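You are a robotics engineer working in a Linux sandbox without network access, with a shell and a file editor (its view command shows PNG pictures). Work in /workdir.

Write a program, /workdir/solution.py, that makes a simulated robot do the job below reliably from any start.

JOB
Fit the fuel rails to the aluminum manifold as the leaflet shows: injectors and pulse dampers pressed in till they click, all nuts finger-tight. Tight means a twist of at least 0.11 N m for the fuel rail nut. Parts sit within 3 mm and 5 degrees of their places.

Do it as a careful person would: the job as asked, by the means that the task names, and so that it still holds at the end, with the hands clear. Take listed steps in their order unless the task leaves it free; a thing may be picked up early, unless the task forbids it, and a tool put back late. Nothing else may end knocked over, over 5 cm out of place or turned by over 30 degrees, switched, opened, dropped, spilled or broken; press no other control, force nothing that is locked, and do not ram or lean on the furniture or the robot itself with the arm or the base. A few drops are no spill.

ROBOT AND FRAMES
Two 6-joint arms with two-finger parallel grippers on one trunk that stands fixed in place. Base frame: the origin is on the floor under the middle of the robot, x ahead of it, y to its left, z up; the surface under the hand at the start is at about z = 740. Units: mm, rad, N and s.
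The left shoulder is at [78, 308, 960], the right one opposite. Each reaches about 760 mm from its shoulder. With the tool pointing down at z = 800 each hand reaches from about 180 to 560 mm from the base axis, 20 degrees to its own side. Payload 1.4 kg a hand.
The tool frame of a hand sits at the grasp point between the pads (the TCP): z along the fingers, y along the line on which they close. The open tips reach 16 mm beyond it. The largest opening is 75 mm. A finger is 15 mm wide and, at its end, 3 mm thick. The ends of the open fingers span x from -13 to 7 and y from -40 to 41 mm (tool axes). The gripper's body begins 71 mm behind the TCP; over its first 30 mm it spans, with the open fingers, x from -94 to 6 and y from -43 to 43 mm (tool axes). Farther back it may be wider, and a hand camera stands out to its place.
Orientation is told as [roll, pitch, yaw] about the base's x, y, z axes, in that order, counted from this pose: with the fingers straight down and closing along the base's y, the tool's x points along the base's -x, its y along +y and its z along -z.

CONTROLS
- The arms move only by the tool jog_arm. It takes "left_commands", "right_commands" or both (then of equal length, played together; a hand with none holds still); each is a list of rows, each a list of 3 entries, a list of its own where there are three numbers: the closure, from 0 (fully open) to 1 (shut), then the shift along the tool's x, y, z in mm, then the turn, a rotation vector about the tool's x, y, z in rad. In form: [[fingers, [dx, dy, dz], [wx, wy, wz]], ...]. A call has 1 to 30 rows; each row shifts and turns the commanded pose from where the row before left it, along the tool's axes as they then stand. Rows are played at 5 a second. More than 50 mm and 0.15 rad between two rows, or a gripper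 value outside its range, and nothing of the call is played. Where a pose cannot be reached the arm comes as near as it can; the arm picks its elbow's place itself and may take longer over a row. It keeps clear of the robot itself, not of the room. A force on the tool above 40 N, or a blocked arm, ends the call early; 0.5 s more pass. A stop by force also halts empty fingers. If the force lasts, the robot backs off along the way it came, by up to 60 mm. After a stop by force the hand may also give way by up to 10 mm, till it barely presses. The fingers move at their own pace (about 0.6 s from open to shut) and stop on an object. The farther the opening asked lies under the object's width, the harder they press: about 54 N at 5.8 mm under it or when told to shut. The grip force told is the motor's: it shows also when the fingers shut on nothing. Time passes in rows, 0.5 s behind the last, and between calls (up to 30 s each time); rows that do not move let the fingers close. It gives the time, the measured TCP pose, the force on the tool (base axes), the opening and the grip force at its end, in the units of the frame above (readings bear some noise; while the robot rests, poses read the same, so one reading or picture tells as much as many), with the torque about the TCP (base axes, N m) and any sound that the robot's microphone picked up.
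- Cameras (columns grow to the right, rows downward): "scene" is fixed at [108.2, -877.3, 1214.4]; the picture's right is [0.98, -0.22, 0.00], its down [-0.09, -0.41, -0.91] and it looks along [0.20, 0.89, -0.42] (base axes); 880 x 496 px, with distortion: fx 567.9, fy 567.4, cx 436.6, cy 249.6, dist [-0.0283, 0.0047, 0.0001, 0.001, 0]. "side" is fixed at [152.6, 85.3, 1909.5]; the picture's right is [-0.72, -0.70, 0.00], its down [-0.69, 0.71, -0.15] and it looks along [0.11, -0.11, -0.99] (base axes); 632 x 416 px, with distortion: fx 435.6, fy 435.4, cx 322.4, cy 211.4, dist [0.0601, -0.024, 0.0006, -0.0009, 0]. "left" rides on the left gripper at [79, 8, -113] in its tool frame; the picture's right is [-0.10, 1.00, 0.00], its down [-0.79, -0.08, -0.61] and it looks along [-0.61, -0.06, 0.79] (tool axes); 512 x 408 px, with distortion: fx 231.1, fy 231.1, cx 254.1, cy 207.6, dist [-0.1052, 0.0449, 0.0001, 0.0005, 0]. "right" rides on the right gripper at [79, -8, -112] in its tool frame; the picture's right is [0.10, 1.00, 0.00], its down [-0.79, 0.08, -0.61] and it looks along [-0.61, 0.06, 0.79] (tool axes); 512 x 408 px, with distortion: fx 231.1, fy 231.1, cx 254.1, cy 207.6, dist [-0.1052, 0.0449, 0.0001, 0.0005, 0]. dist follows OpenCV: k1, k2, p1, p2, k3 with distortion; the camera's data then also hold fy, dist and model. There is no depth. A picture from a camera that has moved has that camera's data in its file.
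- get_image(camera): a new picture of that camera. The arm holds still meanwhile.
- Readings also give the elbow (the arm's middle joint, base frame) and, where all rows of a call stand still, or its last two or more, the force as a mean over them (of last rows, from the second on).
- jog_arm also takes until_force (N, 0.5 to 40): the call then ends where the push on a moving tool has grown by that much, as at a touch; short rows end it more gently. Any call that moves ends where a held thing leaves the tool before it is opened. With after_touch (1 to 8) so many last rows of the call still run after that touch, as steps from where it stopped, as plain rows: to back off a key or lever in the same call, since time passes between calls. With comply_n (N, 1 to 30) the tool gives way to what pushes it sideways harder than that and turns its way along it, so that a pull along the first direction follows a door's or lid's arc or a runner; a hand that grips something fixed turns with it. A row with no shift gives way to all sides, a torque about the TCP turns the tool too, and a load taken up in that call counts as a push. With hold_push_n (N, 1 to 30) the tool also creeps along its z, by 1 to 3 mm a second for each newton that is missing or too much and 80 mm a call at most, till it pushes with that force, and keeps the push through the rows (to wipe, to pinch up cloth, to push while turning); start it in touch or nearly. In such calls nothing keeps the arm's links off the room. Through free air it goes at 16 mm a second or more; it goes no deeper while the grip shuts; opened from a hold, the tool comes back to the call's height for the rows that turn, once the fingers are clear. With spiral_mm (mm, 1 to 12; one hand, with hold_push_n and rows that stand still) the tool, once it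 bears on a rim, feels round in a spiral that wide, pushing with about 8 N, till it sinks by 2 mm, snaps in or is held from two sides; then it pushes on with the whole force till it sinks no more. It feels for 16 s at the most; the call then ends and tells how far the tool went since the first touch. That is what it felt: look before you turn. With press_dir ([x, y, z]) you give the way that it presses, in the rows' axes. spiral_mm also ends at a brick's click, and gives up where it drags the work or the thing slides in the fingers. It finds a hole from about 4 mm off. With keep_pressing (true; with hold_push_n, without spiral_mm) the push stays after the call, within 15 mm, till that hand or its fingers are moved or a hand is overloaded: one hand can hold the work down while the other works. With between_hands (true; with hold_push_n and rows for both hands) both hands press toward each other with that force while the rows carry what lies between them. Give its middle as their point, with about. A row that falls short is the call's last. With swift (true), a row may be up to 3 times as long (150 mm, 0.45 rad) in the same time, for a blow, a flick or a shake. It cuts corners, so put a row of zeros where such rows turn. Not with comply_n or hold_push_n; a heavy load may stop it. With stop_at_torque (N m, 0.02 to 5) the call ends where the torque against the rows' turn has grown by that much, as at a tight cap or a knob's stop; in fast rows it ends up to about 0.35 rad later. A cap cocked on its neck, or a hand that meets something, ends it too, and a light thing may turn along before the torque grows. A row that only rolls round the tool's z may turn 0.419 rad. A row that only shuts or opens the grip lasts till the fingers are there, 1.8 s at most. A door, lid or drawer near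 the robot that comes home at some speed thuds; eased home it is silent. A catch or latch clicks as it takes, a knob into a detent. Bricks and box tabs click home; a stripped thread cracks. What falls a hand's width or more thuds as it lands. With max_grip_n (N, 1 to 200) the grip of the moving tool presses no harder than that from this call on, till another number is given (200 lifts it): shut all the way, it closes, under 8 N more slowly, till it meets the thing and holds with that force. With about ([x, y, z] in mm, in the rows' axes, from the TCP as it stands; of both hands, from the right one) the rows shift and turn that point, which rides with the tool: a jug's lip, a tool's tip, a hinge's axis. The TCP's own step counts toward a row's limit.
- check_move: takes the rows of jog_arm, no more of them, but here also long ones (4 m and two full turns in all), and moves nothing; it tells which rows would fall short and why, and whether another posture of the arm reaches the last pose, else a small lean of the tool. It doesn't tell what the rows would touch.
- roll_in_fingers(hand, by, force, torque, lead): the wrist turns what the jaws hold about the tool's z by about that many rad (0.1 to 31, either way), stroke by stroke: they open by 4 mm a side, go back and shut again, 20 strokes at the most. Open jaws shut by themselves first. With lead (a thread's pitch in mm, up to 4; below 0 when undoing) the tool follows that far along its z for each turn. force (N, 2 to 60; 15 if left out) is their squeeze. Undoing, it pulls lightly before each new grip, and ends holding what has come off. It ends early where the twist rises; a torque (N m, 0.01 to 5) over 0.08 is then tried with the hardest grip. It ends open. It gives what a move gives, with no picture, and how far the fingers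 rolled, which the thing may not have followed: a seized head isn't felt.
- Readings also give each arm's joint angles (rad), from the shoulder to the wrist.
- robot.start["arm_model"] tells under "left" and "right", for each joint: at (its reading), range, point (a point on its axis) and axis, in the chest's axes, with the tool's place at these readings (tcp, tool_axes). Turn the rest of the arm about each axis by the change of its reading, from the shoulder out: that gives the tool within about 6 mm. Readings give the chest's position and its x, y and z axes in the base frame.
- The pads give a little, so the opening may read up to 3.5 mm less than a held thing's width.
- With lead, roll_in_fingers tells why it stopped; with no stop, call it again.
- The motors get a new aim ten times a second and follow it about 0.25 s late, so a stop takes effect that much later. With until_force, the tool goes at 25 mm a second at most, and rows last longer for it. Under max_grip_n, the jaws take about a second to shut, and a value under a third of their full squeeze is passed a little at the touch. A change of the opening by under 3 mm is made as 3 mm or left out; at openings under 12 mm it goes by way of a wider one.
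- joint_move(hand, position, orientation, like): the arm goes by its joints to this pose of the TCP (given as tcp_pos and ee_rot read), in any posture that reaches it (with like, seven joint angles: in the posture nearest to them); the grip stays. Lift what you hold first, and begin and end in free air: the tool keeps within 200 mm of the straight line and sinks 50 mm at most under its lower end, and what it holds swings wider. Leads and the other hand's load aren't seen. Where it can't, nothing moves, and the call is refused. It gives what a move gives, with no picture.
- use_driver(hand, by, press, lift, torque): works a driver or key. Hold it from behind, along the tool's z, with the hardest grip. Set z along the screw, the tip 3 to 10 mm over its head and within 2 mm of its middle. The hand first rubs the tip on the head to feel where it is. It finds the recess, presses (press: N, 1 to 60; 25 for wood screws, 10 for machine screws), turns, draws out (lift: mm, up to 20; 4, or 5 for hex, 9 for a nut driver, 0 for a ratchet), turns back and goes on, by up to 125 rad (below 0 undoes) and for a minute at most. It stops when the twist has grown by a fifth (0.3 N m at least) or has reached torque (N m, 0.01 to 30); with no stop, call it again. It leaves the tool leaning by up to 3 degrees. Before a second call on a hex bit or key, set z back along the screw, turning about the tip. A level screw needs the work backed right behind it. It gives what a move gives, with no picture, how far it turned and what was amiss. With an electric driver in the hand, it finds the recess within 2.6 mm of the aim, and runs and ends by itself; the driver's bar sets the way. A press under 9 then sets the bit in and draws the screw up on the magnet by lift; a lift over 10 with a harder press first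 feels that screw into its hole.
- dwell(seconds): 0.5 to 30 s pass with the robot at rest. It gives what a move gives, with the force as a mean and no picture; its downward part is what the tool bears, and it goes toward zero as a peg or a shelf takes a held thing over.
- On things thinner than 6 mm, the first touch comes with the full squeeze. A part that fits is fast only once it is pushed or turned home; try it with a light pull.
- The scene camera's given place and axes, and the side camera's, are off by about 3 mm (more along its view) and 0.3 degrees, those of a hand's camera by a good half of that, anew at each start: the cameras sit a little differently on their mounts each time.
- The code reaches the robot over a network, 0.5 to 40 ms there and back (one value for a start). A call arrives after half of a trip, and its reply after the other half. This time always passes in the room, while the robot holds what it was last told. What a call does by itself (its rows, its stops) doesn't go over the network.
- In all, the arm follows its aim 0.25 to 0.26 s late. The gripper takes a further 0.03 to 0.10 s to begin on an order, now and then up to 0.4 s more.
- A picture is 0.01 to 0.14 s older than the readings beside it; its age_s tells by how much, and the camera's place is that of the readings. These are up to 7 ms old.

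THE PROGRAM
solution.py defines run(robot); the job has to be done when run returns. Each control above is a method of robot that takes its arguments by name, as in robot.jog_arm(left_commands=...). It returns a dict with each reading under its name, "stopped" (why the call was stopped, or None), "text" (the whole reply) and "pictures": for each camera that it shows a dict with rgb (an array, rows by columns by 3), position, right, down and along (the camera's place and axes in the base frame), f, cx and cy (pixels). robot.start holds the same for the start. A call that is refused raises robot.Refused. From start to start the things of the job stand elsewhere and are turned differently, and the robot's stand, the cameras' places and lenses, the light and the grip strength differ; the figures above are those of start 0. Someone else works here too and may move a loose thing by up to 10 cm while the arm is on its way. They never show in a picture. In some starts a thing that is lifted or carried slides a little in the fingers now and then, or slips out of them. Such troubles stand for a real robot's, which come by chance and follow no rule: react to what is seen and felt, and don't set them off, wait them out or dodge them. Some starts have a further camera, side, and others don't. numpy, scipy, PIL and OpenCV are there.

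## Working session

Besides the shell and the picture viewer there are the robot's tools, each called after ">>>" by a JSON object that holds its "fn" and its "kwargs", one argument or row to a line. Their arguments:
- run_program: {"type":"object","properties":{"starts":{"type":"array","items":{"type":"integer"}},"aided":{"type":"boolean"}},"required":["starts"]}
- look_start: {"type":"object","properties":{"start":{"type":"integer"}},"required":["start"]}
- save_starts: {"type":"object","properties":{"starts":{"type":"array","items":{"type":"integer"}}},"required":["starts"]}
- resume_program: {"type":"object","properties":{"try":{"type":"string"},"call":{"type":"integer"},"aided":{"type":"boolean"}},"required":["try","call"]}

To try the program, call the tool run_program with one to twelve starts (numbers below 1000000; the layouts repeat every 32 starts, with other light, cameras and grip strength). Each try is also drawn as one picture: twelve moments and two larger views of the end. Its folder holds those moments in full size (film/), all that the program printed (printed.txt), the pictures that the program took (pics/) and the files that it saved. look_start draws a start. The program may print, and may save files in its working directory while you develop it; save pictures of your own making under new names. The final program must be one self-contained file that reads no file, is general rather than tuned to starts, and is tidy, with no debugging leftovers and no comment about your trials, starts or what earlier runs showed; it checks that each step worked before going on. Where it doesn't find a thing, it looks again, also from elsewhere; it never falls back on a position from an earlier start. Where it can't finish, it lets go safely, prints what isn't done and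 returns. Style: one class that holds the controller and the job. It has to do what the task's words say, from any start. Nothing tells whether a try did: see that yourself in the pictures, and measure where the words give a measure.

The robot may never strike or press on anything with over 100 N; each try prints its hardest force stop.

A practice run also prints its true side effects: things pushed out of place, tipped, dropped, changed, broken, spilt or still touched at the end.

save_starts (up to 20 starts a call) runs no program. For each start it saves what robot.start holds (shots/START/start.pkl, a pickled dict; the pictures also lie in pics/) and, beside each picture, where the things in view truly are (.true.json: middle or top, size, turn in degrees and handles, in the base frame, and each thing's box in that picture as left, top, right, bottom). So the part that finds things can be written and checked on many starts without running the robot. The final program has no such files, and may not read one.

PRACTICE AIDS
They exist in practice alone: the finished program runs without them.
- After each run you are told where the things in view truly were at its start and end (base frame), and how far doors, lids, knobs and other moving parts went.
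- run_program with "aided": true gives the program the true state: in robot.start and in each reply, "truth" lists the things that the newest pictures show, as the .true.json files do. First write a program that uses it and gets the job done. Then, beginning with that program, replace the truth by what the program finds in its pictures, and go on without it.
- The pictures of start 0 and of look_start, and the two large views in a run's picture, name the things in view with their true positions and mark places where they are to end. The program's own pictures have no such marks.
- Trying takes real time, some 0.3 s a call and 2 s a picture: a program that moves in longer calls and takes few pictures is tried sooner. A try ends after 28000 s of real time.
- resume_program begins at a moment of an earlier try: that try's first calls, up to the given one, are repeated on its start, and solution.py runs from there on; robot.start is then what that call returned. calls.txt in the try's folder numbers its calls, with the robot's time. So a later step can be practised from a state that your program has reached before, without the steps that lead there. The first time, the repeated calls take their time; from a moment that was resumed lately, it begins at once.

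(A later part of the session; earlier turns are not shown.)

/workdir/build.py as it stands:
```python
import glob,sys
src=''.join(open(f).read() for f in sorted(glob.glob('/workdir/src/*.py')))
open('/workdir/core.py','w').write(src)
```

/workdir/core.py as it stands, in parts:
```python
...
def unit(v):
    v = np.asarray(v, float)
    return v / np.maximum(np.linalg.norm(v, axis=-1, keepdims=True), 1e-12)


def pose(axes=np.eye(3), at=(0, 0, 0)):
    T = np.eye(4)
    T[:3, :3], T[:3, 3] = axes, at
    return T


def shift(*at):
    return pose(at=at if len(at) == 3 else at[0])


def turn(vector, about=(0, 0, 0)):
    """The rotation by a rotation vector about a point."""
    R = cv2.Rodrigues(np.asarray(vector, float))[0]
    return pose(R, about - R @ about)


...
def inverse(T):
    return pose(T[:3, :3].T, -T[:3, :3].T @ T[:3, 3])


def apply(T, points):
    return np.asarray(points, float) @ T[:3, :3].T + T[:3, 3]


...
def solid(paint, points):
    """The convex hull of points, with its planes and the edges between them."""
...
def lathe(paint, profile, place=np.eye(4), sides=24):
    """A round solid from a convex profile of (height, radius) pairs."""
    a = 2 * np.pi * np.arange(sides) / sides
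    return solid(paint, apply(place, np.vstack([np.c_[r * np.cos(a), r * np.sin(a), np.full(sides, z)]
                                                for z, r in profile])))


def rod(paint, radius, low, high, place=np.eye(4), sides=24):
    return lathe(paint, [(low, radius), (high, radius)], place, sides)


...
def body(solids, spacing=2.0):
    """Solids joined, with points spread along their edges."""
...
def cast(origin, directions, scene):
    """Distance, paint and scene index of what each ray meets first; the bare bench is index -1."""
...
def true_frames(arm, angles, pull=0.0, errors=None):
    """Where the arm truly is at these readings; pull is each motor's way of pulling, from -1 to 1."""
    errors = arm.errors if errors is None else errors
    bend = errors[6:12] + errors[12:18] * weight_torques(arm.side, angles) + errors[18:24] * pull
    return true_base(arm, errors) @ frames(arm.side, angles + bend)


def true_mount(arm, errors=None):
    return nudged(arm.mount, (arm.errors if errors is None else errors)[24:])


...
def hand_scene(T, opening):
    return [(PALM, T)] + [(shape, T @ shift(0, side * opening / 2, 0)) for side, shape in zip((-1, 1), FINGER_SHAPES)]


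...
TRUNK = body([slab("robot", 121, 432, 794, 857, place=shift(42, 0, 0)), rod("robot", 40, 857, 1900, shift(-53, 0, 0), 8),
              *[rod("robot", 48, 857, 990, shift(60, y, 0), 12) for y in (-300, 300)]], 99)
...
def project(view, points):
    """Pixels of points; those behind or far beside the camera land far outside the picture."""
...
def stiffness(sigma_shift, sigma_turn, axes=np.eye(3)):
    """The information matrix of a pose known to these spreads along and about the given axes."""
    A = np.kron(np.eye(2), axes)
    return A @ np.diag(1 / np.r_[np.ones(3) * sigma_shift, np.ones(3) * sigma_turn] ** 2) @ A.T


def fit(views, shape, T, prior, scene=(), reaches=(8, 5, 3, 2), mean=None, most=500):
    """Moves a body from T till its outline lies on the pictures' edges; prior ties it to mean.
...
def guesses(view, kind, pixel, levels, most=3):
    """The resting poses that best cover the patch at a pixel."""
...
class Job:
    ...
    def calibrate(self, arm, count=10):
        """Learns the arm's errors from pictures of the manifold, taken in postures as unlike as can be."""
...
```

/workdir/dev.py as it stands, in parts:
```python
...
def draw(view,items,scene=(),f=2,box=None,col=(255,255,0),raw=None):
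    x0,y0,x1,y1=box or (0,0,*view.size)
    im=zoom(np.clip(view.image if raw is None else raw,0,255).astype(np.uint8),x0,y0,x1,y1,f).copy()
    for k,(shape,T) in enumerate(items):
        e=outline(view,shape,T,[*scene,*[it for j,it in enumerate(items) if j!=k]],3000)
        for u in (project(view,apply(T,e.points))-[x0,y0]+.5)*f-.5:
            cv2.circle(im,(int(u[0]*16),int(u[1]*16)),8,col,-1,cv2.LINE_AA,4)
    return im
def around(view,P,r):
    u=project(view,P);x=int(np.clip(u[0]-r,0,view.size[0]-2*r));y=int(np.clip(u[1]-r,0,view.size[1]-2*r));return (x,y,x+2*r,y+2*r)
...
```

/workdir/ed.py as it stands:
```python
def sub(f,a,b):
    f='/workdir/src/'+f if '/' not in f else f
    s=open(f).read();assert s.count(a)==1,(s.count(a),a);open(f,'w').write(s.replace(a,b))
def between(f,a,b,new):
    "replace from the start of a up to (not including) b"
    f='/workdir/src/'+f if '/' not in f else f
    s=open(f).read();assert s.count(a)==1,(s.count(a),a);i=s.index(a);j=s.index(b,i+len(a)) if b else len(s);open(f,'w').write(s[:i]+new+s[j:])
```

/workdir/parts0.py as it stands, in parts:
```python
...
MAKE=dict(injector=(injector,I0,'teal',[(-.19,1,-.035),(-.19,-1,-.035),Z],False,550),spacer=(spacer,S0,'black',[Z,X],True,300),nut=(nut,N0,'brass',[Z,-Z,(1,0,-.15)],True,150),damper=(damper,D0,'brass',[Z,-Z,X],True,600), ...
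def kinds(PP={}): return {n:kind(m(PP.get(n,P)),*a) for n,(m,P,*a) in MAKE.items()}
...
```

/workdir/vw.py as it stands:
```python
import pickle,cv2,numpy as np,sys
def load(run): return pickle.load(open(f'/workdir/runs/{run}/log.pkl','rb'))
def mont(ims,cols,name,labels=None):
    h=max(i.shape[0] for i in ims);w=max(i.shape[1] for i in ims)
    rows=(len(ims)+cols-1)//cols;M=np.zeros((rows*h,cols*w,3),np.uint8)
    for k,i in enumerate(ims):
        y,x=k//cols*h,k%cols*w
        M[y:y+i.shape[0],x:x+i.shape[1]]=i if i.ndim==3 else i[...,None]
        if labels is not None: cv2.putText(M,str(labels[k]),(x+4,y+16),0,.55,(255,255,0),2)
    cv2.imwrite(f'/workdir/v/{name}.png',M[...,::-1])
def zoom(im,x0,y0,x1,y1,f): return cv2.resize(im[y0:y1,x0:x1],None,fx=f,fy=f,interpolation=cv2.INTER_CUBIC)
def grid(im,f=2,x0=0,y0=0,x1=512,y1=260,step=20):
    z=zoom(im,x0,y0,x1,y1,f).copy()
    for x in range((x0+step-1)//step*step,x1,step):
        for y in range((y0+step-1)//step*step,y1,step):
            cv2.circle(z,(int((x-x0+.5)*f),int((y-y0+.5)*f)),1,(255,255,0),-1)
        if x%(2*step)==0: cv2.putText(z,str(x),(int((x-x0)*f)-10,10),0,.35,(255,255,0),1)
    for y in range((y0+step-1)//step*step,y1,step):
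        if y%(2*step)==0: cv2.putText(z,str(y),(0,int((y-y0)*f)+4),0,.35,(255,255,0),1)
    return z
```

>>> {"fn": "run_program", "kwargs": {
  "starts": [0,8]
}}

```text
start 0: the program ran to its end; ended at 390 s after 169 calls; force stops 0; side effects: none; picture: runs/009_start0/film.png
truly, at the start (base frame, mm): rail spacer middle [225.0, -273.0, 758.0], turned 24.0 degrees; rail spacer middle [182.0, -139.0, 758.0], turned -68.0 degrees; rail spacer middle [273.0, -24.0, 758.0], turned 93.0 degrees; rail spacer middle [511.0, -248.0, 758.0], turned 125.0 degrees; fuel rail middle [210.0, 196.0, 761.0], turned -94.0 degrees; fuel rail middle [230.0, -103.0, 761.0], turned -90.0 degrees; fuel injector middle [480.0, 485.0, 749.0], turned -16.0 degrees; fuel injector middle [571.0, 298.0, 749.0], turned 160.0 degrees; fuel injector middle [303.0, 241.0, 749.0], turned 75.0 degrees; fuel injector middle [385.0, 305.0, 780.0], turned -90.0 degrees; fuel injector middle [278.0, 370.0, 749.0], turned -32.0 degrees; fuel injector middle [370.0, 472.0, 749.0], turned -8.0 degrees; fuel rail nut middle [280.0, -394.0, 745.0], turned -89.0 degrees; fuel rail nut middle [319.0, -246.0, 761.0], turned -76.0 degrees; fuel rail nut middle [314.0, -395.0, 745.0], turned -66.0 degrees; fuel rail nut middle [337.0, -125.0, 745.0], turned -96.0 degrees
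truly, at the end (base frame, mm): rail spacer middle [225.0, -273.0, 758.0], turned 24.0 degrees; rail spacer middle [182.0, -139.0, 758.0], turned -68.0 degrees; rail spacer middle [273.0, -24.0, 758.0], turned 93.0 degrees; rail spacer middle [511.0, -248.0, 758.0], turned 125.0 degrees; fuel rail middle [210.0, 196.0, 761.0], turned -94.0 degrees; fuel rail middle [230.0, -103.0, 761.0], turned -90.0 degrees; fuel injector middle [480.0, 485.0, 749.0], turned -16.0 degrees; fuel injector middle [571.0, 298.0, 749.0], turned 160.0 degrees; fuel injector middle [303.0, 241.0, 749.0], turned 75.0 degrees; fuel injector middle [385.0, 305.0, 780.0], turned -90.0 degrees; fuel injector middle [278.0, 370.0, 749.0], turned -32.0 degrees; fuel injector middle [370.0, 472.0, 749.0], turned -8.0 degrees; fuel rail nut middle [280.0, -394.0, 745.0], turned -89.0 degrees; fuel rail nut middle [319.0, -246.0, 761.0], turned -76.0 degrees; fuel rail nut middle [314.0, -395.0, 745.0], turned -66.0 degrees; fuel rail nut middle [337.0, -125.0, 745.0], turned -96.0 degrees

start 8: the program ran to its end; ended at 223 s after 93 calls; force stops 0; side effects: none; picture: runs/009_start8/film.png
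truly, at the start (base frame, mm): rail spacer middle [330.0, -226.0, 758.0], turned 159.0 degrees; rail spacer middle [700.0, -286.0, 758.0], turned 68.0 degrees; rail spacer middle [751.0, -386.0, 758.0], turned 62.0 degrees; rail spacer middle [624.0, -555.0, 758.0], turned -1.0 degrees; fuel rail middle [367.0, 59.0, 761.0], turned 95.0 degrees; fuel rail middle [385.0, -221.0, 761.0], turned -93.0 degrees; fuel injector middle [709.0, 66.0, 749.0], turned 16.0 degrees; fuel injector middle [467.0, 79.0, 749.0], turned -135.0 degrees; fuel injector middle [386.0, 259.0, 749.0], turned 140.0 degrees; fuel injector middle [544.0, 341.0, 749.0], turned 84.0 degrees; fuel injector middle [690.0, -66.0, 749.0], turned -111.0 degrees; fuel injector middle [628.0, 78.0, 749.0], turned -8.0 degrees; fuel rail nut middle [329.0, -147.0, 745.0], turned -90.0 degrees; fuel rail nut middle [495.0, -393.0, 761.0], turned -76.0 degrees; fuel rail nut middle [606.0, -282.0, 745.0], turned 149.0 degrees; fuel rail nut middle [456.0, -454.0, 761.0], turned 105.0 degrees
truly, at the end (base frame, mm): rail spacer middle [330.0, -226.0, 758.0], turned 159.0 degrees; rail spacer middle [700.0, -286.0, 758.0], turned 68.0 degrees; rail spacer middle [751.0, -386.0, 758.0], turned 62.0 degrees; rail spacer middle [624.0, -555.0, 758.0], turned -1.0 degrees; fuel rail middle [367.0, 59.0, 761.0], turned 95.0 degrees; fuel rail middle [385.0, -221.0, 761.0], turned -93.0 degrees; fuel injector middle [709.0, 66.0, 749.0], turned 16.0 degrees; fuel injector middle [467.0, 79.0, 749.0], turned -135.0 degrees; fuel injector middle [386.0, 259.0, 749.0], turned 140.0 degrees; fuel injector middle [544.0, 341.0, 749.0], turned 84.0 degrees; fuel injector middle [690.0, -66.0, 749.0], turned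 -111.0 degrees; fuel injector middle [628.0, 78.0, 749.0], turned -8.0 degrees; fuel rail nut middle [329.0, -147.0, 745.0], turned -90.0 degrees; fuel rail nut middle [495.0, -393.0, 761.0], turned -76.0 degrees; fuel rail nut middle [606.0, -282.0, 745.0], turned 149.0 degrees; fuel rail nut middle [456.0, -454.0, 761.0], turned 105.0 degrees
```

```bash
cd /workdir; grep wall runs/009_start*/out.txt; cut -c1-170 runs/009_start0/out.txt | head -75; ls runs/009_start0
```

```text
runs/009_start0/out.txt:wall 1798666497.8155522 /workdir/runs/009_start0
runs/009_start0/out.txt:wall 1798666770.2215264
runs/009_start8/out.txt:wall 1798666497.6159081 /workdir/runs/009_start8
runs/009_start8/out.txt:wall 1798666657.5560095
wall 1798666497.8155522 /workdir/runs/009_start0
    0     1 manifold [np.float64(0.9527280231463465)] [399.9   51.44 740.  ] -0.00010602819349548517
    0     1 mount 0.7294955104566015 [ 0.28 -0.43 -1.22 -0.   -0.    0.  ]
    4     3 True [224.  504.1 976.9]
    4     3 mount 0.6720542921560431 [-0.3  -0.83  1.9  -0.    0.    0.  ]
    7     4 True [ 220.8 -505.2  975.7]
   10     8 sight left 5 0.77 566 [ 6.65 -4.24 30.08 -2.22 -3.32  1.26]
   10     8    misses [0.03]
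   16    12 sight left 0 0.71 634 [ -6.33 -20.72  -9.8   -2.09  -0.22  -0.52]
   16    12    misses [0.29 0.16]
   20    14 sight left 0 0.93 642 [-0.83  3.01 -1.6   0.28  0.3   0.54]
   20    15    misses [0.17 0.28 0.13]
   26    19 sight left 0 0.79 667 [ 0.68 -0.42  0.97  0.43 -0.59 -0.17]
   26    19    misses [0.22 0.81 0.53 1.04]
   30    22 sight left 0 0.76 602 [ 0.21  1.48 -0.96  0.12  0.03  0.07]
   30    22    misses [0.14 0.7  0.47 1.23 0.26]
   33    24 sight left 0 0.88 662 [ 1.02 -1.01  0.1  -0.27 -0.26  0.18]
   33    24    misses [0.4  0.89 0.76 1.16 0.59 0.78]
   37    27 sight left 0 0.8 548 [-0.53 -1.96  0.16 -0.25  0.09 -0.23]
   37    27    misses [0.65 0.97 0.73 1.37 0.73 0.89 0.93]
   43    31 sight left 0 0.87 717 [ 0.82  0.31  0.19 -0.2  -0.15  0.05]
   43    31    misses [0.77 0.9  0.69 1.52 0.61 0.88 0.98 0.46]
   46    33 sight left 0 0.79 647 [-1.3   1.32  1.09  0.13 -0.19 -0.11]
   46    33    misses [0.83 0.96 1.02 1.29 0.6  0.8  1.56 0.44 0.95]
   50    37 sight left 0 0.79 653 [ 1.21  0.88  0.33 -0.02 -0.09  0.17]
   50    37    misses [1.35 0.8  1.12 1.26 0.84 0.6  1.77 0.42 0.77 0.74]
   55    39 [24.02  1.12 -6.32  0.01 -0.01 -0.  ] [-0.88 -0.41  0.81  4.9   1.4  -2.15  0.    0.04 -0.    0.48  0.82  0.   -0.15 -0.07  0.02  0.07 -0.01 -0.05] [ 0.3  -0.
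 [  5.41  15.54  14.39  18.13  14.42   8.95]]
   59    42 sight right 0 0.56 514 [-10.1    1.41   1.38   0.61   1.44   1.36]
   59    43    misses [0.04]
   64    47 sight right 11 0.55 649 [-1.01  0.69 -1.9  -0.29  1.28 -0.25]
   64    48    misses [0.49 0.16]
   70    52 sight right 0 0.78 739 [ 1.53 -2.53  0.59 -0.07  0.3  -0.26]
   70    52    misses [0.28 0.46 0.31]
   76    56 sight right 0 0.61 596 [ 1.02 -1.72 -0.39  0.11 -0.08 -0.15]
   76    56    misses [0.15 0.47 0.31 0.43]
   80    59 sight right 0 0.69 575 [ 0.05  0.36 -0.92  0.32 -0.09 -0.02]
   80    59    misses [0.24 0.51 0.4  0.38 1.11]
   84    62 sight right 0 0.61 743 [-1.65 -0.41 -0.5  -0.04  0.17 -0.03]
   84    62    misses [0.33 0.43 0.45 0.61 1.28 0.32]
   89    65 sight right 0 0.59 690 [-0.68 -0.   -0.73 -0.07  0.09 -0.04]
   89    65    misses [0.54 0.38 0.44 0.58 1.25 0.3  0.28]
   92    68 sight right 0 0.77 632 [-0.15 -0.35  0.63 -0.16  0.09 -0.04]
   92    68    misses [0.55 0.44 0.33 0.62 1.54 0.3  0.25 0.5 ]
   95    70 sight right 0 0.78 579 [ 0.13 -1.61  0.54 -0.19  0.23 -0.21]
   95    70    misses [0.4  0.76 0.37 0.83 1.76 0.29 0.41 0.41 1.23]
   99    74 sight right 0 0.73 721 [ 0.11 -0.12  0.45  0.07 -0.03  0.05]
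   99    74    misses [0.33 0.78 0.39 0.83 1.77 0.34 0.34 0.43 1.23 0.24]
  103    76 [-6.08  1.92 -3.26 -0.   -0.02  0.  ] [ 0.14  0.12  0.07 -1.72 -0.71 -1.58  0.    0.06  0.09  0.34  0.57 -0.   -0.14 -0.04 -0.02 -0.05 -0.04 -0.07] [-0.39  0.
 [  4.97  22.3   20.32  10.74  13.53   3.43]]
  109    81 fuel rail [210. 196. 761.] [ -1.22   2.22   7.   -10.61   6.67   4.46]
  118    87 fuel rail [210. 196. 761.] [-1.25 -8.34 -4.51  4.4   2.63  1.03]
  121    89 fuel rail [210. 196. 761.] [ -9.37   0.47 -11.27   9.15  -1.82   5.29]
  127    93 fuel rail [210. 196. 761.] [-4.56  7.95 -8.89  5.96 -1.44 -0.57]
  130    96 fuel rail [210. 196. 761.] [-11.1   -0.15   2.91  -1.46   2.24   1.21]
  135    99 fuel injector [480. 485. 749.] [ -6.78 -13.65   4.28   6.56   6.09  -6.97]
  144   104 fuel injector [480. 485. 749.] [-3.13  3.87 -4.42  0.67 -2.46  8.58]
  147   107 fuel injector [480. 485. 749.] [-4.5   8.29  1.96  0.21  3.1  -3.89]
  156   113 fuel injector [480. 485. 749.] [ 2.88 -7.62  5.75 -6.04 -8.28  3.06]
  161   116 fuel injector [480. 485. 749.] [ -0.7   19.68 -35.03  -3.16  -0.51   0.76]
  164   118 fuel injector [571. 298. 749.] [-1.3   4.8  -2.1   7.23 -0.33  1.06]
  168   121 fuel injector [571. 298. 749.] [-5.96 -3.67 12.23  7.18 -2.12 -4.1 ]
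  171   123 fuel injector [571. 298. 749.] [-5.81  5.47  3.95 -7.53 -2.64  1.86]
  174   126 fuel injector [571. 298. 749.] [ 2.18 -2.   -0.62 -0.13 -2.18 -1.76]
  176   127 fuel injector [571. 298. 749.] [-4.94 -1.39 -2.98  9.63  2.77 -1.75]
  179   129 fuel injector [385. 305. 780.] [-1.73 -9.83  3.19 -9.36 -3.88 -1.93]
  184   133 fuel injector [385. 305. 780.] [-2.55  0.16 -6.93  8.24  4.53  3.02]
  188   136 fuel injector [385. 305. 780.] [-6.47 -9.15 -1.32  8.53  6.24  0.65]
  196   142 fuel injector [385. 305. 780.] [ 1.9  -9.45 -3.03  4.17 -1.2   3.79]
  200   144 fuel injector [385. 305. 780.] [ 2.63  4.44  4.75 -2.04 -4.31 -4.92]
  206   148 STOPPED None clock: 206.4
left_tcp_pos: [226.4, 502.0, 976.5]
left_ee_rot: [0.0, -0.248, 0.895]
left_force: [0.5, -0.9, -2.7]
left_moment: [0.1, 0.01, 0.04]
calls.txt
film
film.png
out.txt
pics
printed.txt
solution.py
views.pkl
```

```bash
cd /workdir; grep -v "^left_\|^right_" runs/009_start0/out.txt | cut -c1-150 | tail -n +68 | grep -n -i "stopp\|route\|refus"; grep -n -i "reach" runs/009_start*/calls.txt | cut -c1-400; sed -n 86,94p runs/009_start0/calls.txt | cut -c1-250;  grep -A1 "sight" runs/009_start8/out.txt | grep -v "^--" | cut -c1-120 | awk 'NR%2==1 || NR%20==0'; grep STOP runs/009_start8/out.txt
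```

```text
4:  206   148 STOPPED None clock: 206.4
5:  206   149 anchor refused it found no way there; nothing moved
9:  230   163 STOPPED None clock: 229.6
86 196.2 s get_image
87 199.7 s jog_arm
88 199.8 s get_image
89 203.9 s jog_arm
90 206.4 s jog_arm
91 213.1 s jog_arm
92 216.8 s jog_arm
93 216.9 s get_image
94 223.5 s jog_arm
   12     9 sight left 11 0.54 498 [ 6.59 -5.03 13.23 -2.54 -2.31 -0.68]
   18    14 sight left 11 0.41 621 [-1.32 -4.77  5.76 -1.03  0.11  0.11]
   25    18    misses [0.53 0.16]
   30    22    misses [0.32 0.21 0.26]
   32    25    misses [0.43 0.14 0.23 0.19]
   35    27    misses [0.53 0.83 0.35 0.27 0.6 ]
   43    32    misses [0.49 0.76 0.35 0.32 0.74 0.74]
   46    34    misses [0.55 0.93 0.4  0.28 0.63 0.79 0.29]
   49    36    misses [0.61 1.12 0.53 0.36 1.14 0.64 0.34 1.57]
   54    40    misses [0.71 1.04 0.55 0.32 1.34 0.68 0.43 1.4  0.42]
   58    43 sight left 0 0.56 585 [ 0.57 -0.54 -0.53 -0.05  0.   -0.17]
   58    43    misses [0.72 0.97 0.49 0.37 1.64 0.62 0.5  1.33 0.48 0.55]
   66    49    misses [0.02]
   70    52    misses [0.33 0.31]
   76    56    misses [0.43 0.38 0.16]
   80    59    misses [0.32 0.49 0.43 0.6 ]
   84    62    misses [0.28 0.62 0.47 0.56 0.48]
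   90    66    misses [0.28 1.34 1.17 0.78 0.84 1.26]
   94    69    misses [0.57 1.09 1.2  0.69 0.62 1.7  0.84]
   97    74    misses [0.78 1.08 1.13 0.78 0.59 1.98 0.93 0.42]
  100    77    misses [0.46 1.26 0.77 0.81 0.59 2.15 1.08 0.71 0.92]
  104    80 sight right 0 0.84 638 [-0.55  0.18 -1.07  0.14  0.13  0.09]
  104    80    misses [0.34 1.12 0.78 0.57 0.54 2.74 1.14 0.67 0.9  0.7 ]
```

```bash
cd /workdir; cat >> dev.py <<'E'
def views_of(run,f='views.pkl'):
    arms,man,V=pickle.load(open(f'/workdir/runs/{run}/{f}','rb'))
    for v in V:
        v.image=v.image.astype(np.float32);v.likeness={};v.arm=[a for a in arms if a.name==v.name][0]
        v.pose=true_frames(v.arm,v.angles,v.pull)[6]@true_mount(v.arm);v.own=hand_scene(inverse(true_mount(v.arm)),getattr(v,'opening',75))
    return arms,man,V
def u8(v,g=1): return np.clip(v.image*g,0,255).astype(np.uint8)
E
export OMP_NUM_THREADS=1; python - <<'E'
from dev import *
arms,man,V=views_of('009_start0')
W=[v for v in V if hasattr(v,'thing')]
ims=[zoom(u8(v,1.2),*around(v,np.array(v.thing['centre']),50),3) for v in W if 'injector' in v.thing['name']]
ims+=[zoom(u8(v,1.2),*around(v,np.array(v.thing['centre']),30),5) for v in W if 'damper' in v.thing['name']]
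mont(ims,5,'a')
ims=[zoom(u8(v,1.2),*around(v,np.array(v.thing['centre']),30),4) for v in W if 'spacer' in v.thing['name']]
ims+=[zoom(u8(v,1.2),*around(v,np.array(v.thing['centre']),20),6) for v in W if 'nut' in v.thing['name']]
mont(ims,5,'b')
ims=[zoom(u8(v,1.2),0,0,512,280,1.2) for v in W if v.thing['name']=='fuel rail']
mont(ims,3,'c')
E
```

```text
(no output)
```

View /workdir/v/a.png

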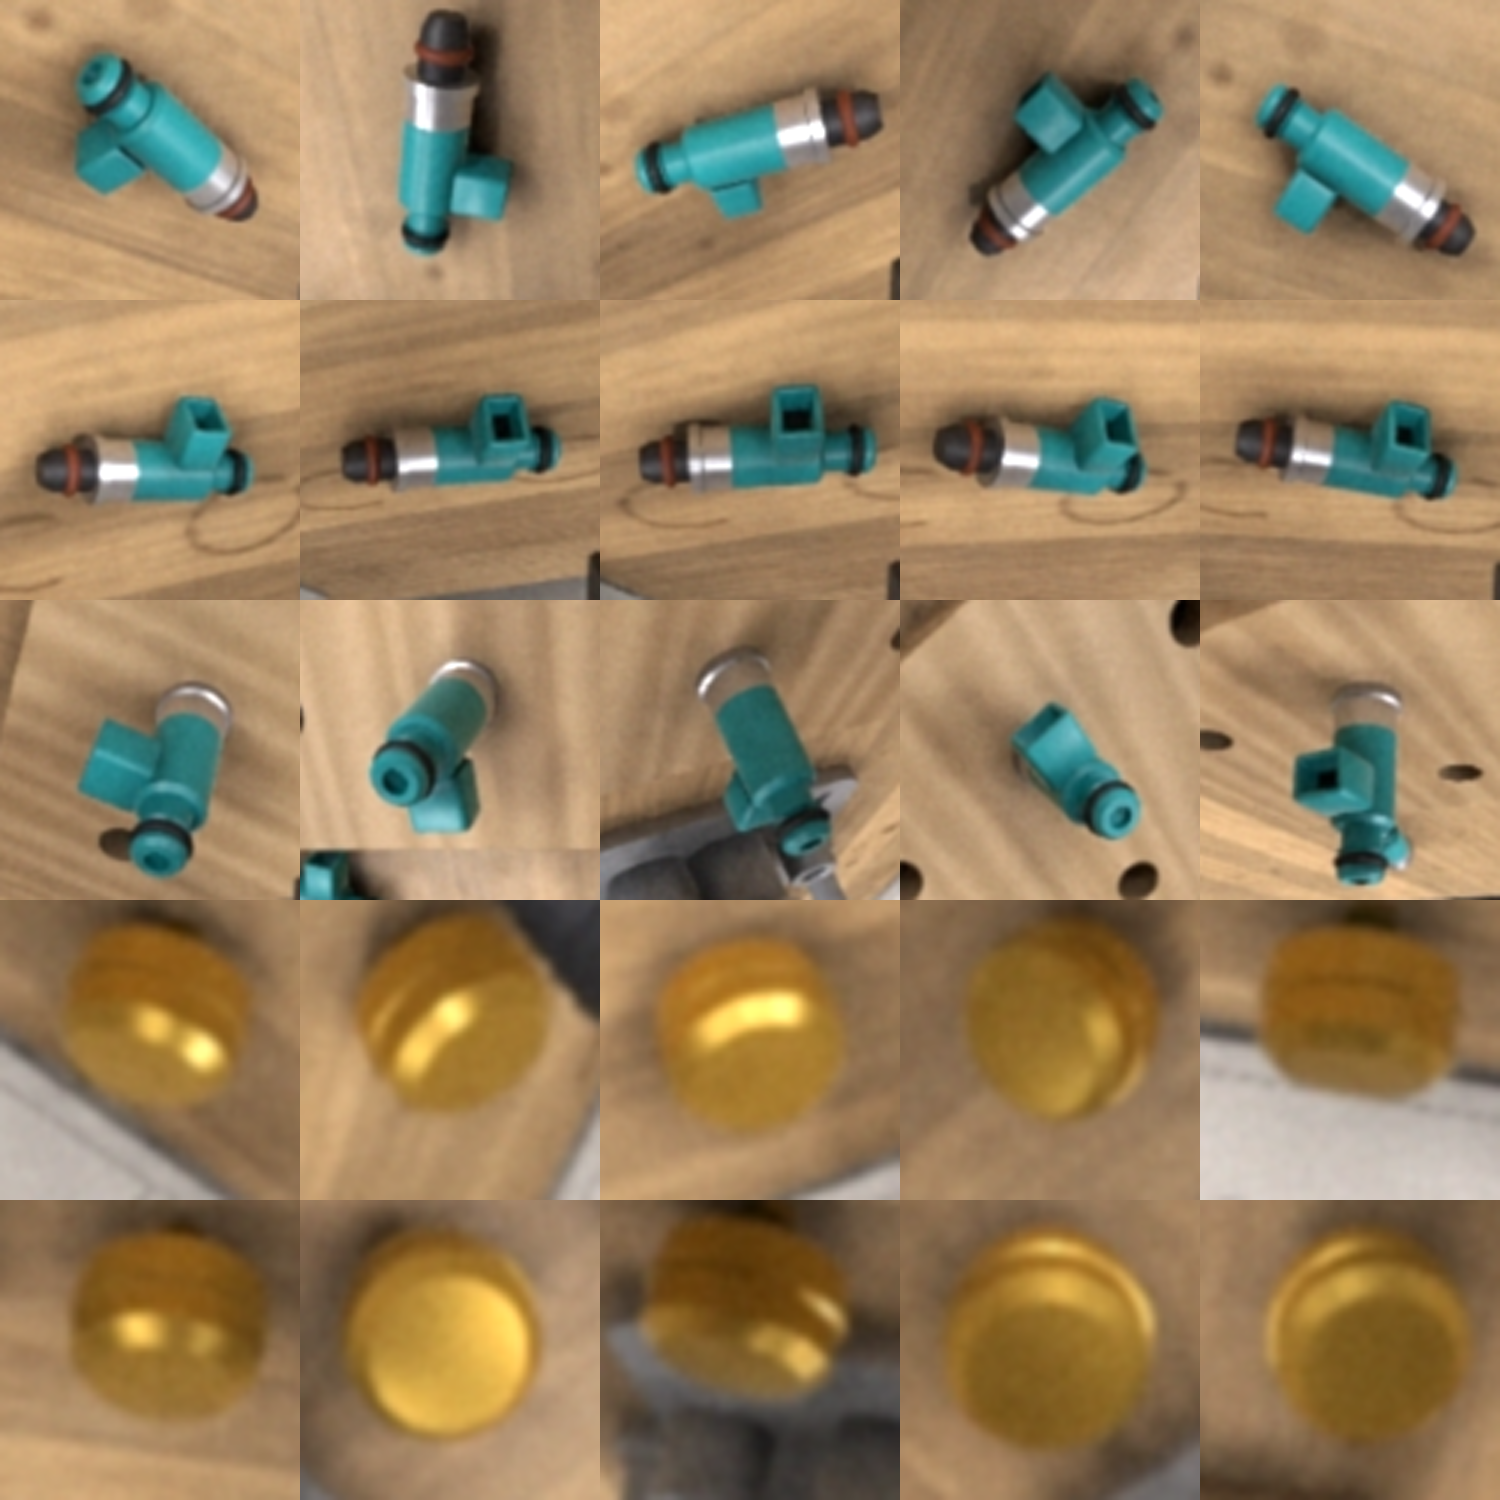

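View /workdir/v/b.png

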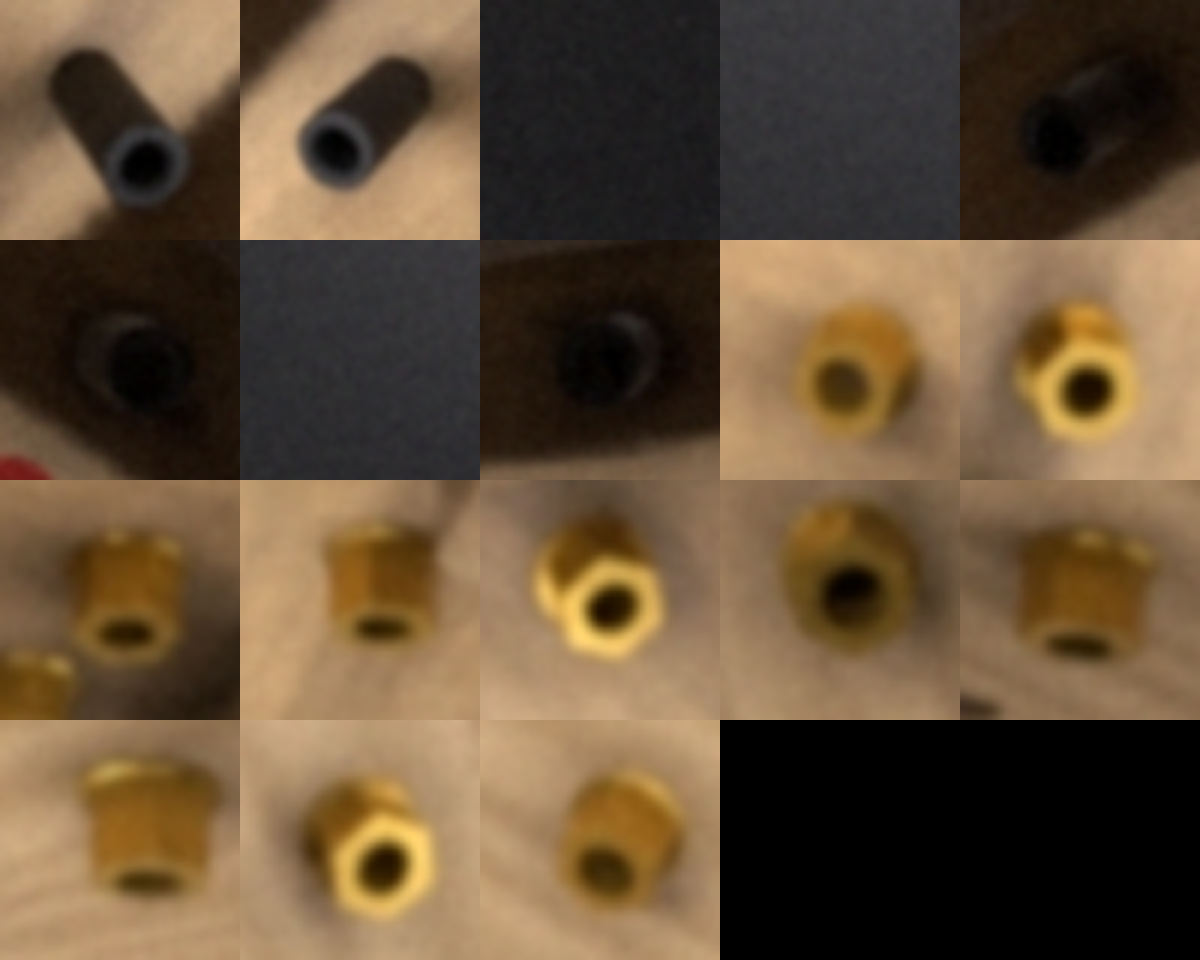

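View /workdir/v/c.png

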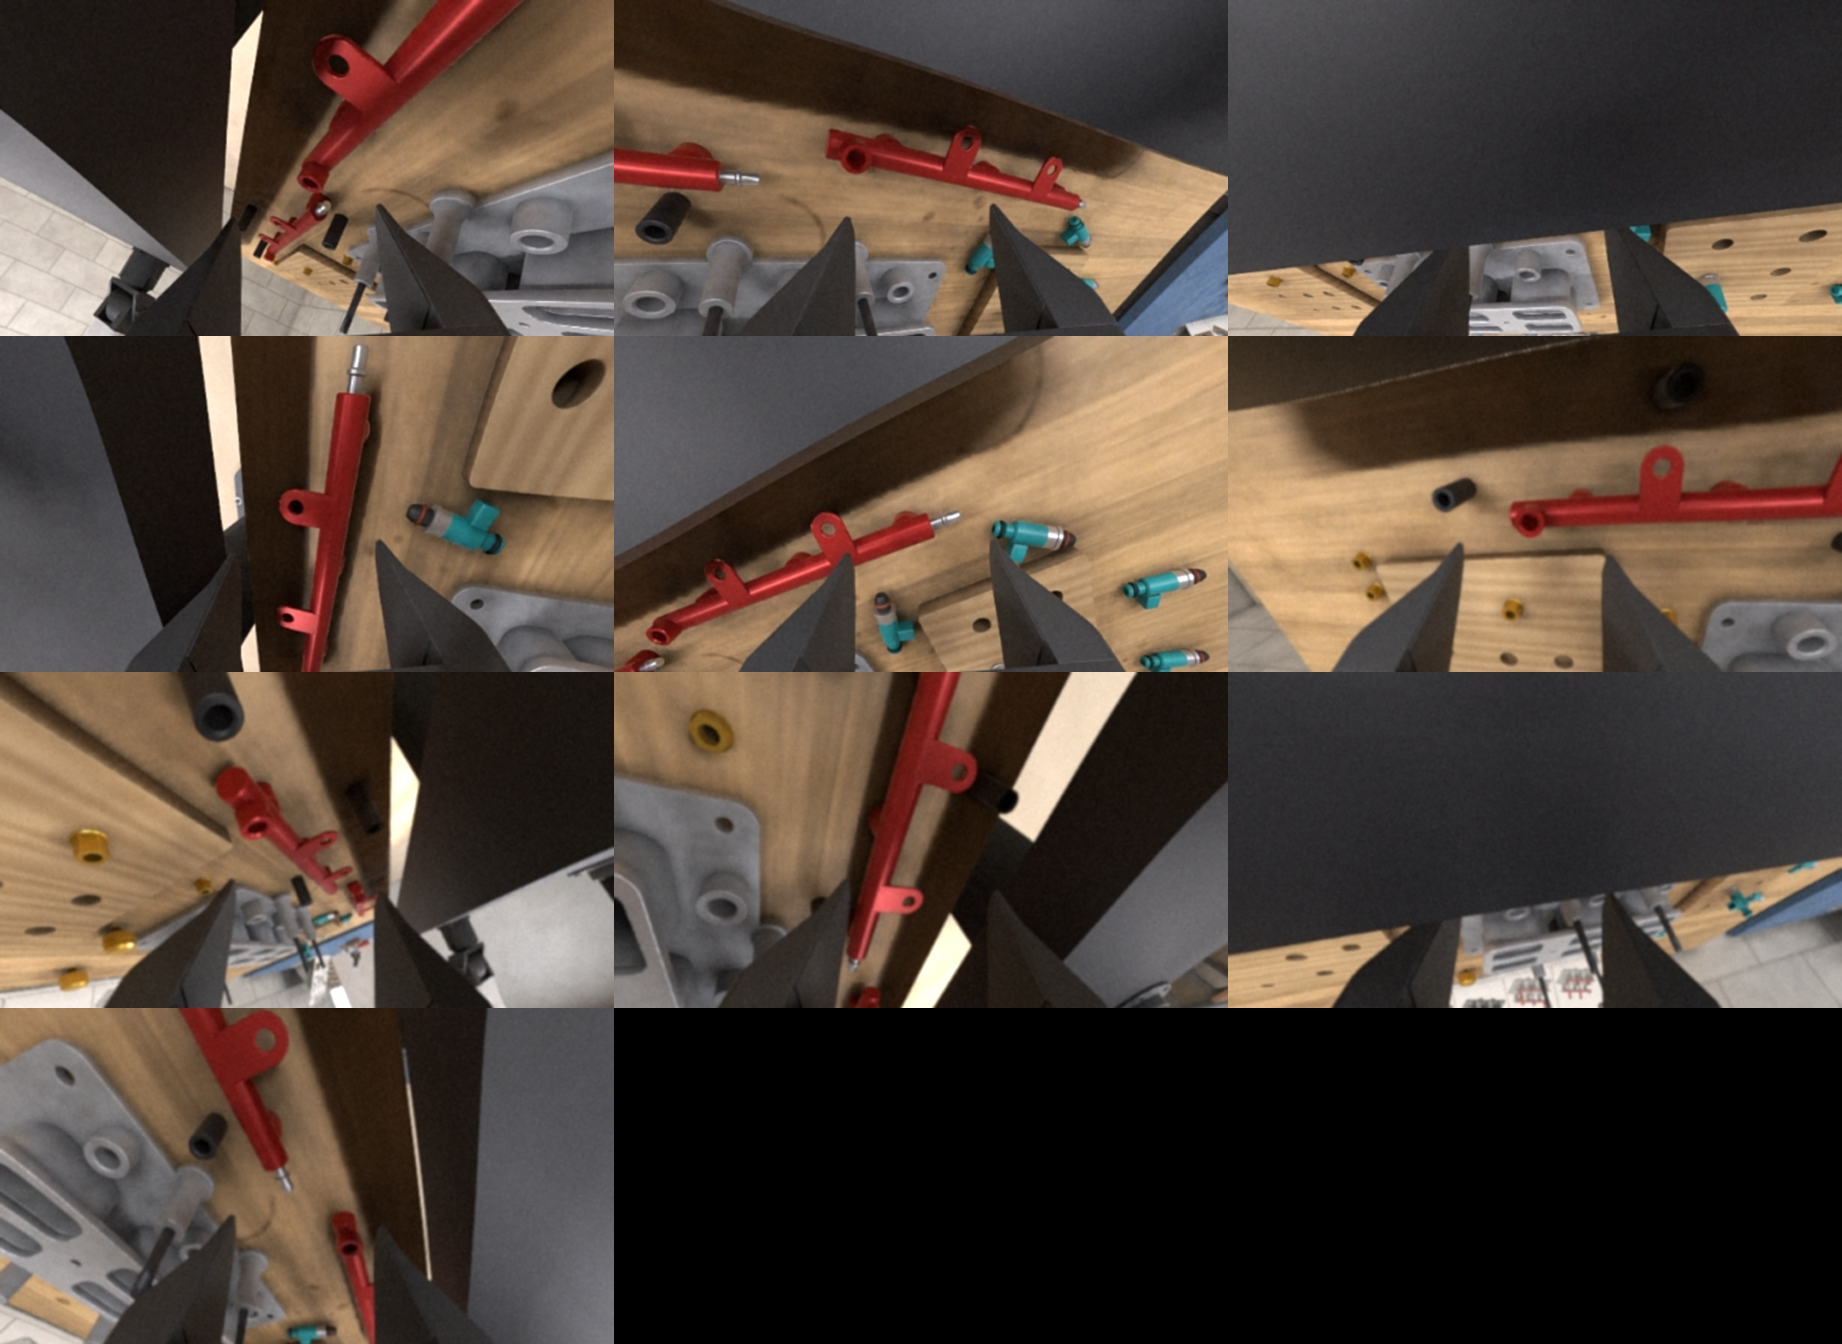

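```bash
cd /workdir; cat > pcal.py <<'E'
from dev import *
from parts0 import *
def things(runs):
    out={}
    for run in runs:
        arms,man,V=views_of(run)
        for v in V:
            if hasattr(v,'thing'):
                c=np.array(v.thing['centre'])
                if cast(v.pose[:3,3],unit([c-v.pose[:3,3]]),[(TRUNK,np.eye(4))])[2][0]<0: out.setdefault((run,v.thing['name'],tuple(c)),[]).append(v)
    return out
def locate(vs,K,level=740):
    t=vs[0].thing;c=np.array(t['centre']);best=None
    for v in vs[:3]:
        for T in guesses(v,K,project(v,c),[level],4):
            r=fit(vs,K.shape,T,stiffness(5,.15),[(TRUNK,np.eye(4))],reaches=(6,4,3,2),most=300)
            if best is None or r.score>best.score: best=r
    return best
E
export OMP_NUM_THREADS=1; python - <<'E'
from pcal import *
TH=things(['009_start0','009_start8']);K=kinds();G={}
for (run,name,c),vs in TH.items():
    n=[k for k in K if k in name.split()[-1]][0];t=vs[0].thing
    r=locate(vs,K[n],t.get('foot_top_z',[740])[0] if t.get('tilt')==0 else 740)
    if r is None: print(name,c,'none');continue
    print(run,name,np.array(c),t.get('tilt'),t.get('yaw'),len(vs),np.array(r.scores),apply(r.pose,K[n].shape.middle)-c,r.pose[2,:3])
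    if r.score>.25: G.setdefault(n,[]).append((vs,r.pose))
pickle.dump({n:[(vs[0].thing['centre'],T) for vs,T in g] for n,g in G.items()},open('pposes.pkl','wb'))
E
```

```text
009_start0 fuel rail [210. 196. 761.] 0 -94.0 4 [0.36 0.41 0.3  0.44] [ 0.32 13.33 -2.14] [0.02 0.04 1.  ]
009_start0 fuel injector [480. 485. 749.] 92 -16.0 5 [0.58 0.46 0.63 0.56 0.01] [0.9  2.25 0.98] [-0.03  1.   -0.04]
009_start0 fuel injector [571. 298. 749.] 92 160.0 5 [0.28 0.61 0.59 0.49 0.59] [ 1.65  0.7  -3.  ] [-0.18  0.98 -0.02]
009_start0 fuel injector [385. 305. 780.] 0 -90.0 5 [0.36 0.28 0.28 0.3  0.18] [-2.26 12.76 -0.25] [-0.   -0.01  1.  ]
009_start0 rail spacer [ 225. -273.  758.] 0 24.0 2 [0.39 0.7 ] [ 0.15  1.62 -0.88] [-0.01  0.    1.  ]
009_start0 rail spacer [ 182. -139.  758.] 0 -68.0 3 [0.5  0.39 0.54] [-0.55  0.82 -1.91] [ 0.03 -0.01  1.  ]
009_start0 fuel rail [ 230. -103.  761.] 0 -90.0 4 [0.28 0.3  0.38 0.25] [ 1.54 12.79 -0.88] [ 0.   -0.05  1.  ]
009_start0 fuel rail nut [ 280. -394.  745.] 0 -89.0 5 [0.51 0.4  0.45 0.54 0.43] [ 1.02  1.46 -3.19] [ 0.01 -0.02 -1.  ]
009_start0 fuel rail nut [ 319. -246.  761.] 0 -76.0 5 [0.62 0.67 0.61 0.2  0.66] [ 1.73  1.9  -1.82] [0.02 0.01 1.  ]
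009_start0 damper [568.93 -97.68 762.  ] None None 5 [0.42 0.68 0.56 0.76 0.61] [  3.73   0.18 -12.71] [ 0.01 -0.04  1.  ]
009_start0 damper [ 444.75 -129.71  762.  ] None None 5 [0.54 0.63 0.57 0.49 0.67] [  2.55   0.82 -11.71] [0.02 0.   1.  ]
009_start8 fuel injector [386. 259. 749.] 92 140.0 5 [0.45 0.42 0.27 0.1  0.26] [-5.46 -1.56 -1.84] [-0.14  0.99 -0.04]
009_start8 rail spacer [ 330. -226.  758.] 0 159.0 5 [0.68 0.45 0.77 0.61 0.18] [-6.36 -3.99 -0.59] [ 0.01 -0.03  1.  ]
009_start8 fuel rail [367.  59. 761.] 0 95.0 5 [0.43 0.22 0.29 0.21 0.18] [ -6.27 -10.68  -0.92] [0.   0.02 1.  ]
009_start8 fuel rail nut [ 329. -147.  745.] 0 -90.0 5 [0.15 0.73 0.35 0.32 0.68] [-6.99 -3.62  1.42] [-0.07  0.02  1.  ]
```

```bash
cd /workdir; export OMP_NUM_THREADS=1; python - <<'E'
from ed import *
between('./parts0.py','I0=dict','S0=dict','''I0=dict(r0=4.2,z1=5.5,r1=6.6,zs=8.5,rs=7.4,ws=1.3,zc=14,wc=3,rc=9.5,r2=8.4,z2=27,z3=51,rn=5.5,zo=58.5,ro=7.2,wo=1.3,rt=6.2,cx=20.5,cy=6,c0=38,c1=49,L=64,e0=39,e1=50,zn=55)
def injector(p):
    p=Record(**p);ring=lambda z,r,w:[(z-w,r-w*.9),(z-w/2,r),(z+w/2,r),(z+w,r-w*.9)]
    return body([lathe('black',[(0,p.r0),(p.z1,p.r1),(p.zc,p.r1)]),lathe('seal',ring(p.zs,p.rs,p.ws)),rod('steel',p.rc,p.zc,p.zc+p.wc),rod('steel',p.r2,p.zc+p.wc,p.z2),
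      lathe('teal',[(p.z2,p.r2),(p.z3-1,p.r2),(p.z3,p.r2-1)]),rod('teal',p.rn,p.z3,p.zo),lathe('black',ring(p.zo,p.ro,p.wo)),lathe('teal',[(p.zn,p.rt),(p.L-2,p.rt),(p.L,p.rt-2)]),
      solid('teal',[(x,y,z) for y in (-p.cy,p.cy) for x,z in ((6,p.c0),(6,p.c1),(p.cx,p.e0),(p.cx-.5,p.e1))])],1.5)
''')
between('./parts0.py','D0=dict','R0=dict','''D0=dict(r=15.5,z1=10,h=27,ch=3,cb=2,rs=4,r0=3,z0=2.5,rt=12,rb=13,r2=15,zm=18,rm=15.5)
def damper(p):
    p=Record(**p);return body([lathe('brass',[(0,p.r0),(p.z0,p.rs),(p.z1,p.rs)]),lathe('brass',[(p.z1,p.rb),(p.z1+p.cb,p.r),(p.zm,p.rm),(p.h-p.ch,p.r2),(p.h,p.rt)],sides=32)],1.5)
''')
E
cat >> pcal.py <<'E'
def cal(n,P,groups,fixed=(),reps=2,tilt=.03):
    m=MAKE[n][0]
    for rep in range(reps):
        gs=[]
        for g in groups:
            r=fit(g[0],m(P),g[1],stiffness(3,[tilt,tilt,.2]),[(TRUNK,np.eye(4))],reaches=(4,3,2));g[1]=r.pose
            gs+=[Record(views=[v],pose=r.pose,prior=stiffness(.8,.008),scene=[(TRUNK,np.eye(4))]) for v in g[0]]
        P=calibrate(m,P,[k for k in P if k not in fixed],gs,iters=4,reaches=(4,3,2,2),verbose=False)
    print(np.array([g.score for g in gs]));return P,gs
def keepP(n,P):
    import os
    PP=pickle.load(open('partP.pkl','rb')) if os.path.exists('partP.pkl') else {};PP[n]=P;pickle.dump(PP,open('partP.pkl','wb'))
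E
python - <<'E'
from pcal import *
TH=things(['009_start0','009_start8']);K=kinds();ims=[]
for n,fixed,r,f in (('injector',('L',),45,3),('spacer',(),27,5),('nut',(),17,8),('damper',('h',),27,5)):
    groups=[]
    for (run,name,c),vs in TH.items():
        if n in name.split()[-1] and (c[0]>200):
            t=vs[0].thing;k=K[n]
            if n=='nut': k=Record(**{**vars(k),'rests':[Z]})
            q=locate(vs,k,t.get('foot_top_z',[740])[0] if t.get('tilt')==0 else 740)
            if c[0]==385: q=fit(vs,k.shape,shift(385,311,748)@turn(-Z*np.pi/2),stiffness(3,.05))
            groups.append([vs,q.pose])
    P,gs=cal(n,MAKE[n][1],groups,fixed);keepP(n,P);B=MAKE[n][0](P)
    for g in groups: print(n,g[1][:3,3],g[1][2,:3],apply(g[1],B.middle)-g[0][0].thing['centre'])
    ims+=[draw(g.views[0],[(B,g.pose)],(),f,around(g.views[0],apply(g.pose,B.middle),r)) for g in (gs[::2][:10] if n=='injector' else gs[::2][:5])]
mont(ims,5,'a')
E
```

```text
r0=3.80(0.32) z1=3.61(0.64) r1=5.89(0.16) zs=8.18(0.19) rs=6.91(0.18) ws=1.95(0.22) zc=14.36(0.19) wc=2.88(0.53) rc=9.35(0.17) r2=8.25(0.06) z2=25.51(0.16) z3=49.62(0.26) rn=5.25(0.16) zo=58.28(0.23) ro=6.69(0.18) wo=2.34(0.39) rt=6.46(0.13) cx=20.68(0.16) cy=6.06(0.18) c0=37.15(0.41) c1=48.41(0.45) e0=37.42(0.24) e1=49.38(0.24) zn=55.84(0.59)
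r0=3.68(0.33) z1=3.08(0.51) r1=5.81(0.14) zs=8.12(0.18) rs=6.89(0.17) ws=1.95(0.20) zc=14.36(0.17) wc=2.83(0.51) rc=9.27(0.16) r2=8.20(0.06) z2=25.44(0.15) z3=49.48(0.25) rn=5.17(0.16) zo=57.71(0.22) ro=6.47(0.18) wo=3.18(0.46) rt=6.50(0.13) cx=20.72(0.16) cy=6.13(0.18) c0=36.91(0.41) c1=48.08(0.44) e0=37.06(0.23) e1=48.76(0.23) zn=55.85(0.75)
[0.6  0.62 0.75 0.63 0.01 0.64 0.72 0.77 0.57 0.72 0.68 0.48 0.4  0.6  0.4  0.61 0.57 0.42 0.12 0.5 ]
injector [484.48 519.73 751.51] [-0.17  0.99 -0.04] [1.04 2.47 0.38]
injector [568.17 266.26 747.4 ] [-0.15  0.99 -0.01] [ 0.97  0.53 -2.62]
injector [385.16 312.83 746.88] [-0.01  0.    1.  ] [-0.35  1.92 -1.16]
injector [364.16 228.67 748.33] [-0.12  0.99 -0.01] [-5.91 -2.01 -1.8 ]
r=7.70(0.09) h=36.34(0.38) ri=4.16(0.17)
r=7.71(0.09) h=36.19(0.38) ri=4.21(0.16)
[0.5  0.7  0.7  0.54 0.85 0.67 0.5 ]
spacer [ 225.23 -271.97  738.51] [-0.01  0.    1.  ] [ 0.19  1.27 -1.39]
spacer [ 323.98 -230.67  739.2 ] [ 0.01 -0.03  1.  ] [-6.36 -4.1  -0.71]
rf=8.12(0.14) hf=1.36(0.67) hc=3.48(1.18) rh=7.63(0.14) h=10.60(0.45) ri=2.49(0.54) ch=1.10(0.67)
rf=8.18(0.14) hf=0.97(0.76) hc=4.01(1.01) rh=7.63(0.14) h=10.49(0.46) ri=2.24(0.55) ch=1.17(0.67)
[0.66 0.36 0.6  0.64 0.45 0.79 0.71 0.67 0.25 0.78 0.19 0.81 0.39 0.34 0.79]
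nut [ 281.06 -393.06  737.95] [-0.05 -0.03  1.  ] [ 1.36  1.02 -1.82]
nut [ 320.83 -244.05  753.83] [0.03 0.01 1.  ] [ 1.7   1.86 -1.93]
nut [ 321.56 -150.52  741.26] [-0.07  0.02  1.  ] [-7.05 -3.63  1.49]
r=15.01(0.18) z1=9.96(0.90) ch=3.10(0.51) cb=1.33(0.90) rs=4.23(0.52) r0=3.03(0.45) z0=1.97(1.24) rt=12.30(0.39) rb=12.66(1.60) r2=14.78(0.19) zm=17.80(1.78) rm=15.14(0.19)
r=14.96(0.18) z1=9.86(1.42) ch=3.12(0.50) cb=1.34(1.42) rs=4.12(0.48) r0=3.00(0.51) z0=1.27(1.00) rt=12.23(0.39) rb=12.71(2.00) r2=14.79(0.18) zm=17.45(1.78) rm=15.20(0.19)
[0.6  0.84 0.78 0.82 0.87 0.77 0.91 0.72 0.82 0.82]
damper [573.   -96.99 736.82] [ 0.02 -0.01  1.  ] [  3.79   0.56 -11.68]
damper [ 446.82 -128.84  738.35] [-0.    0.01  1.  ] [  2.05   0.75 -10.15]
```

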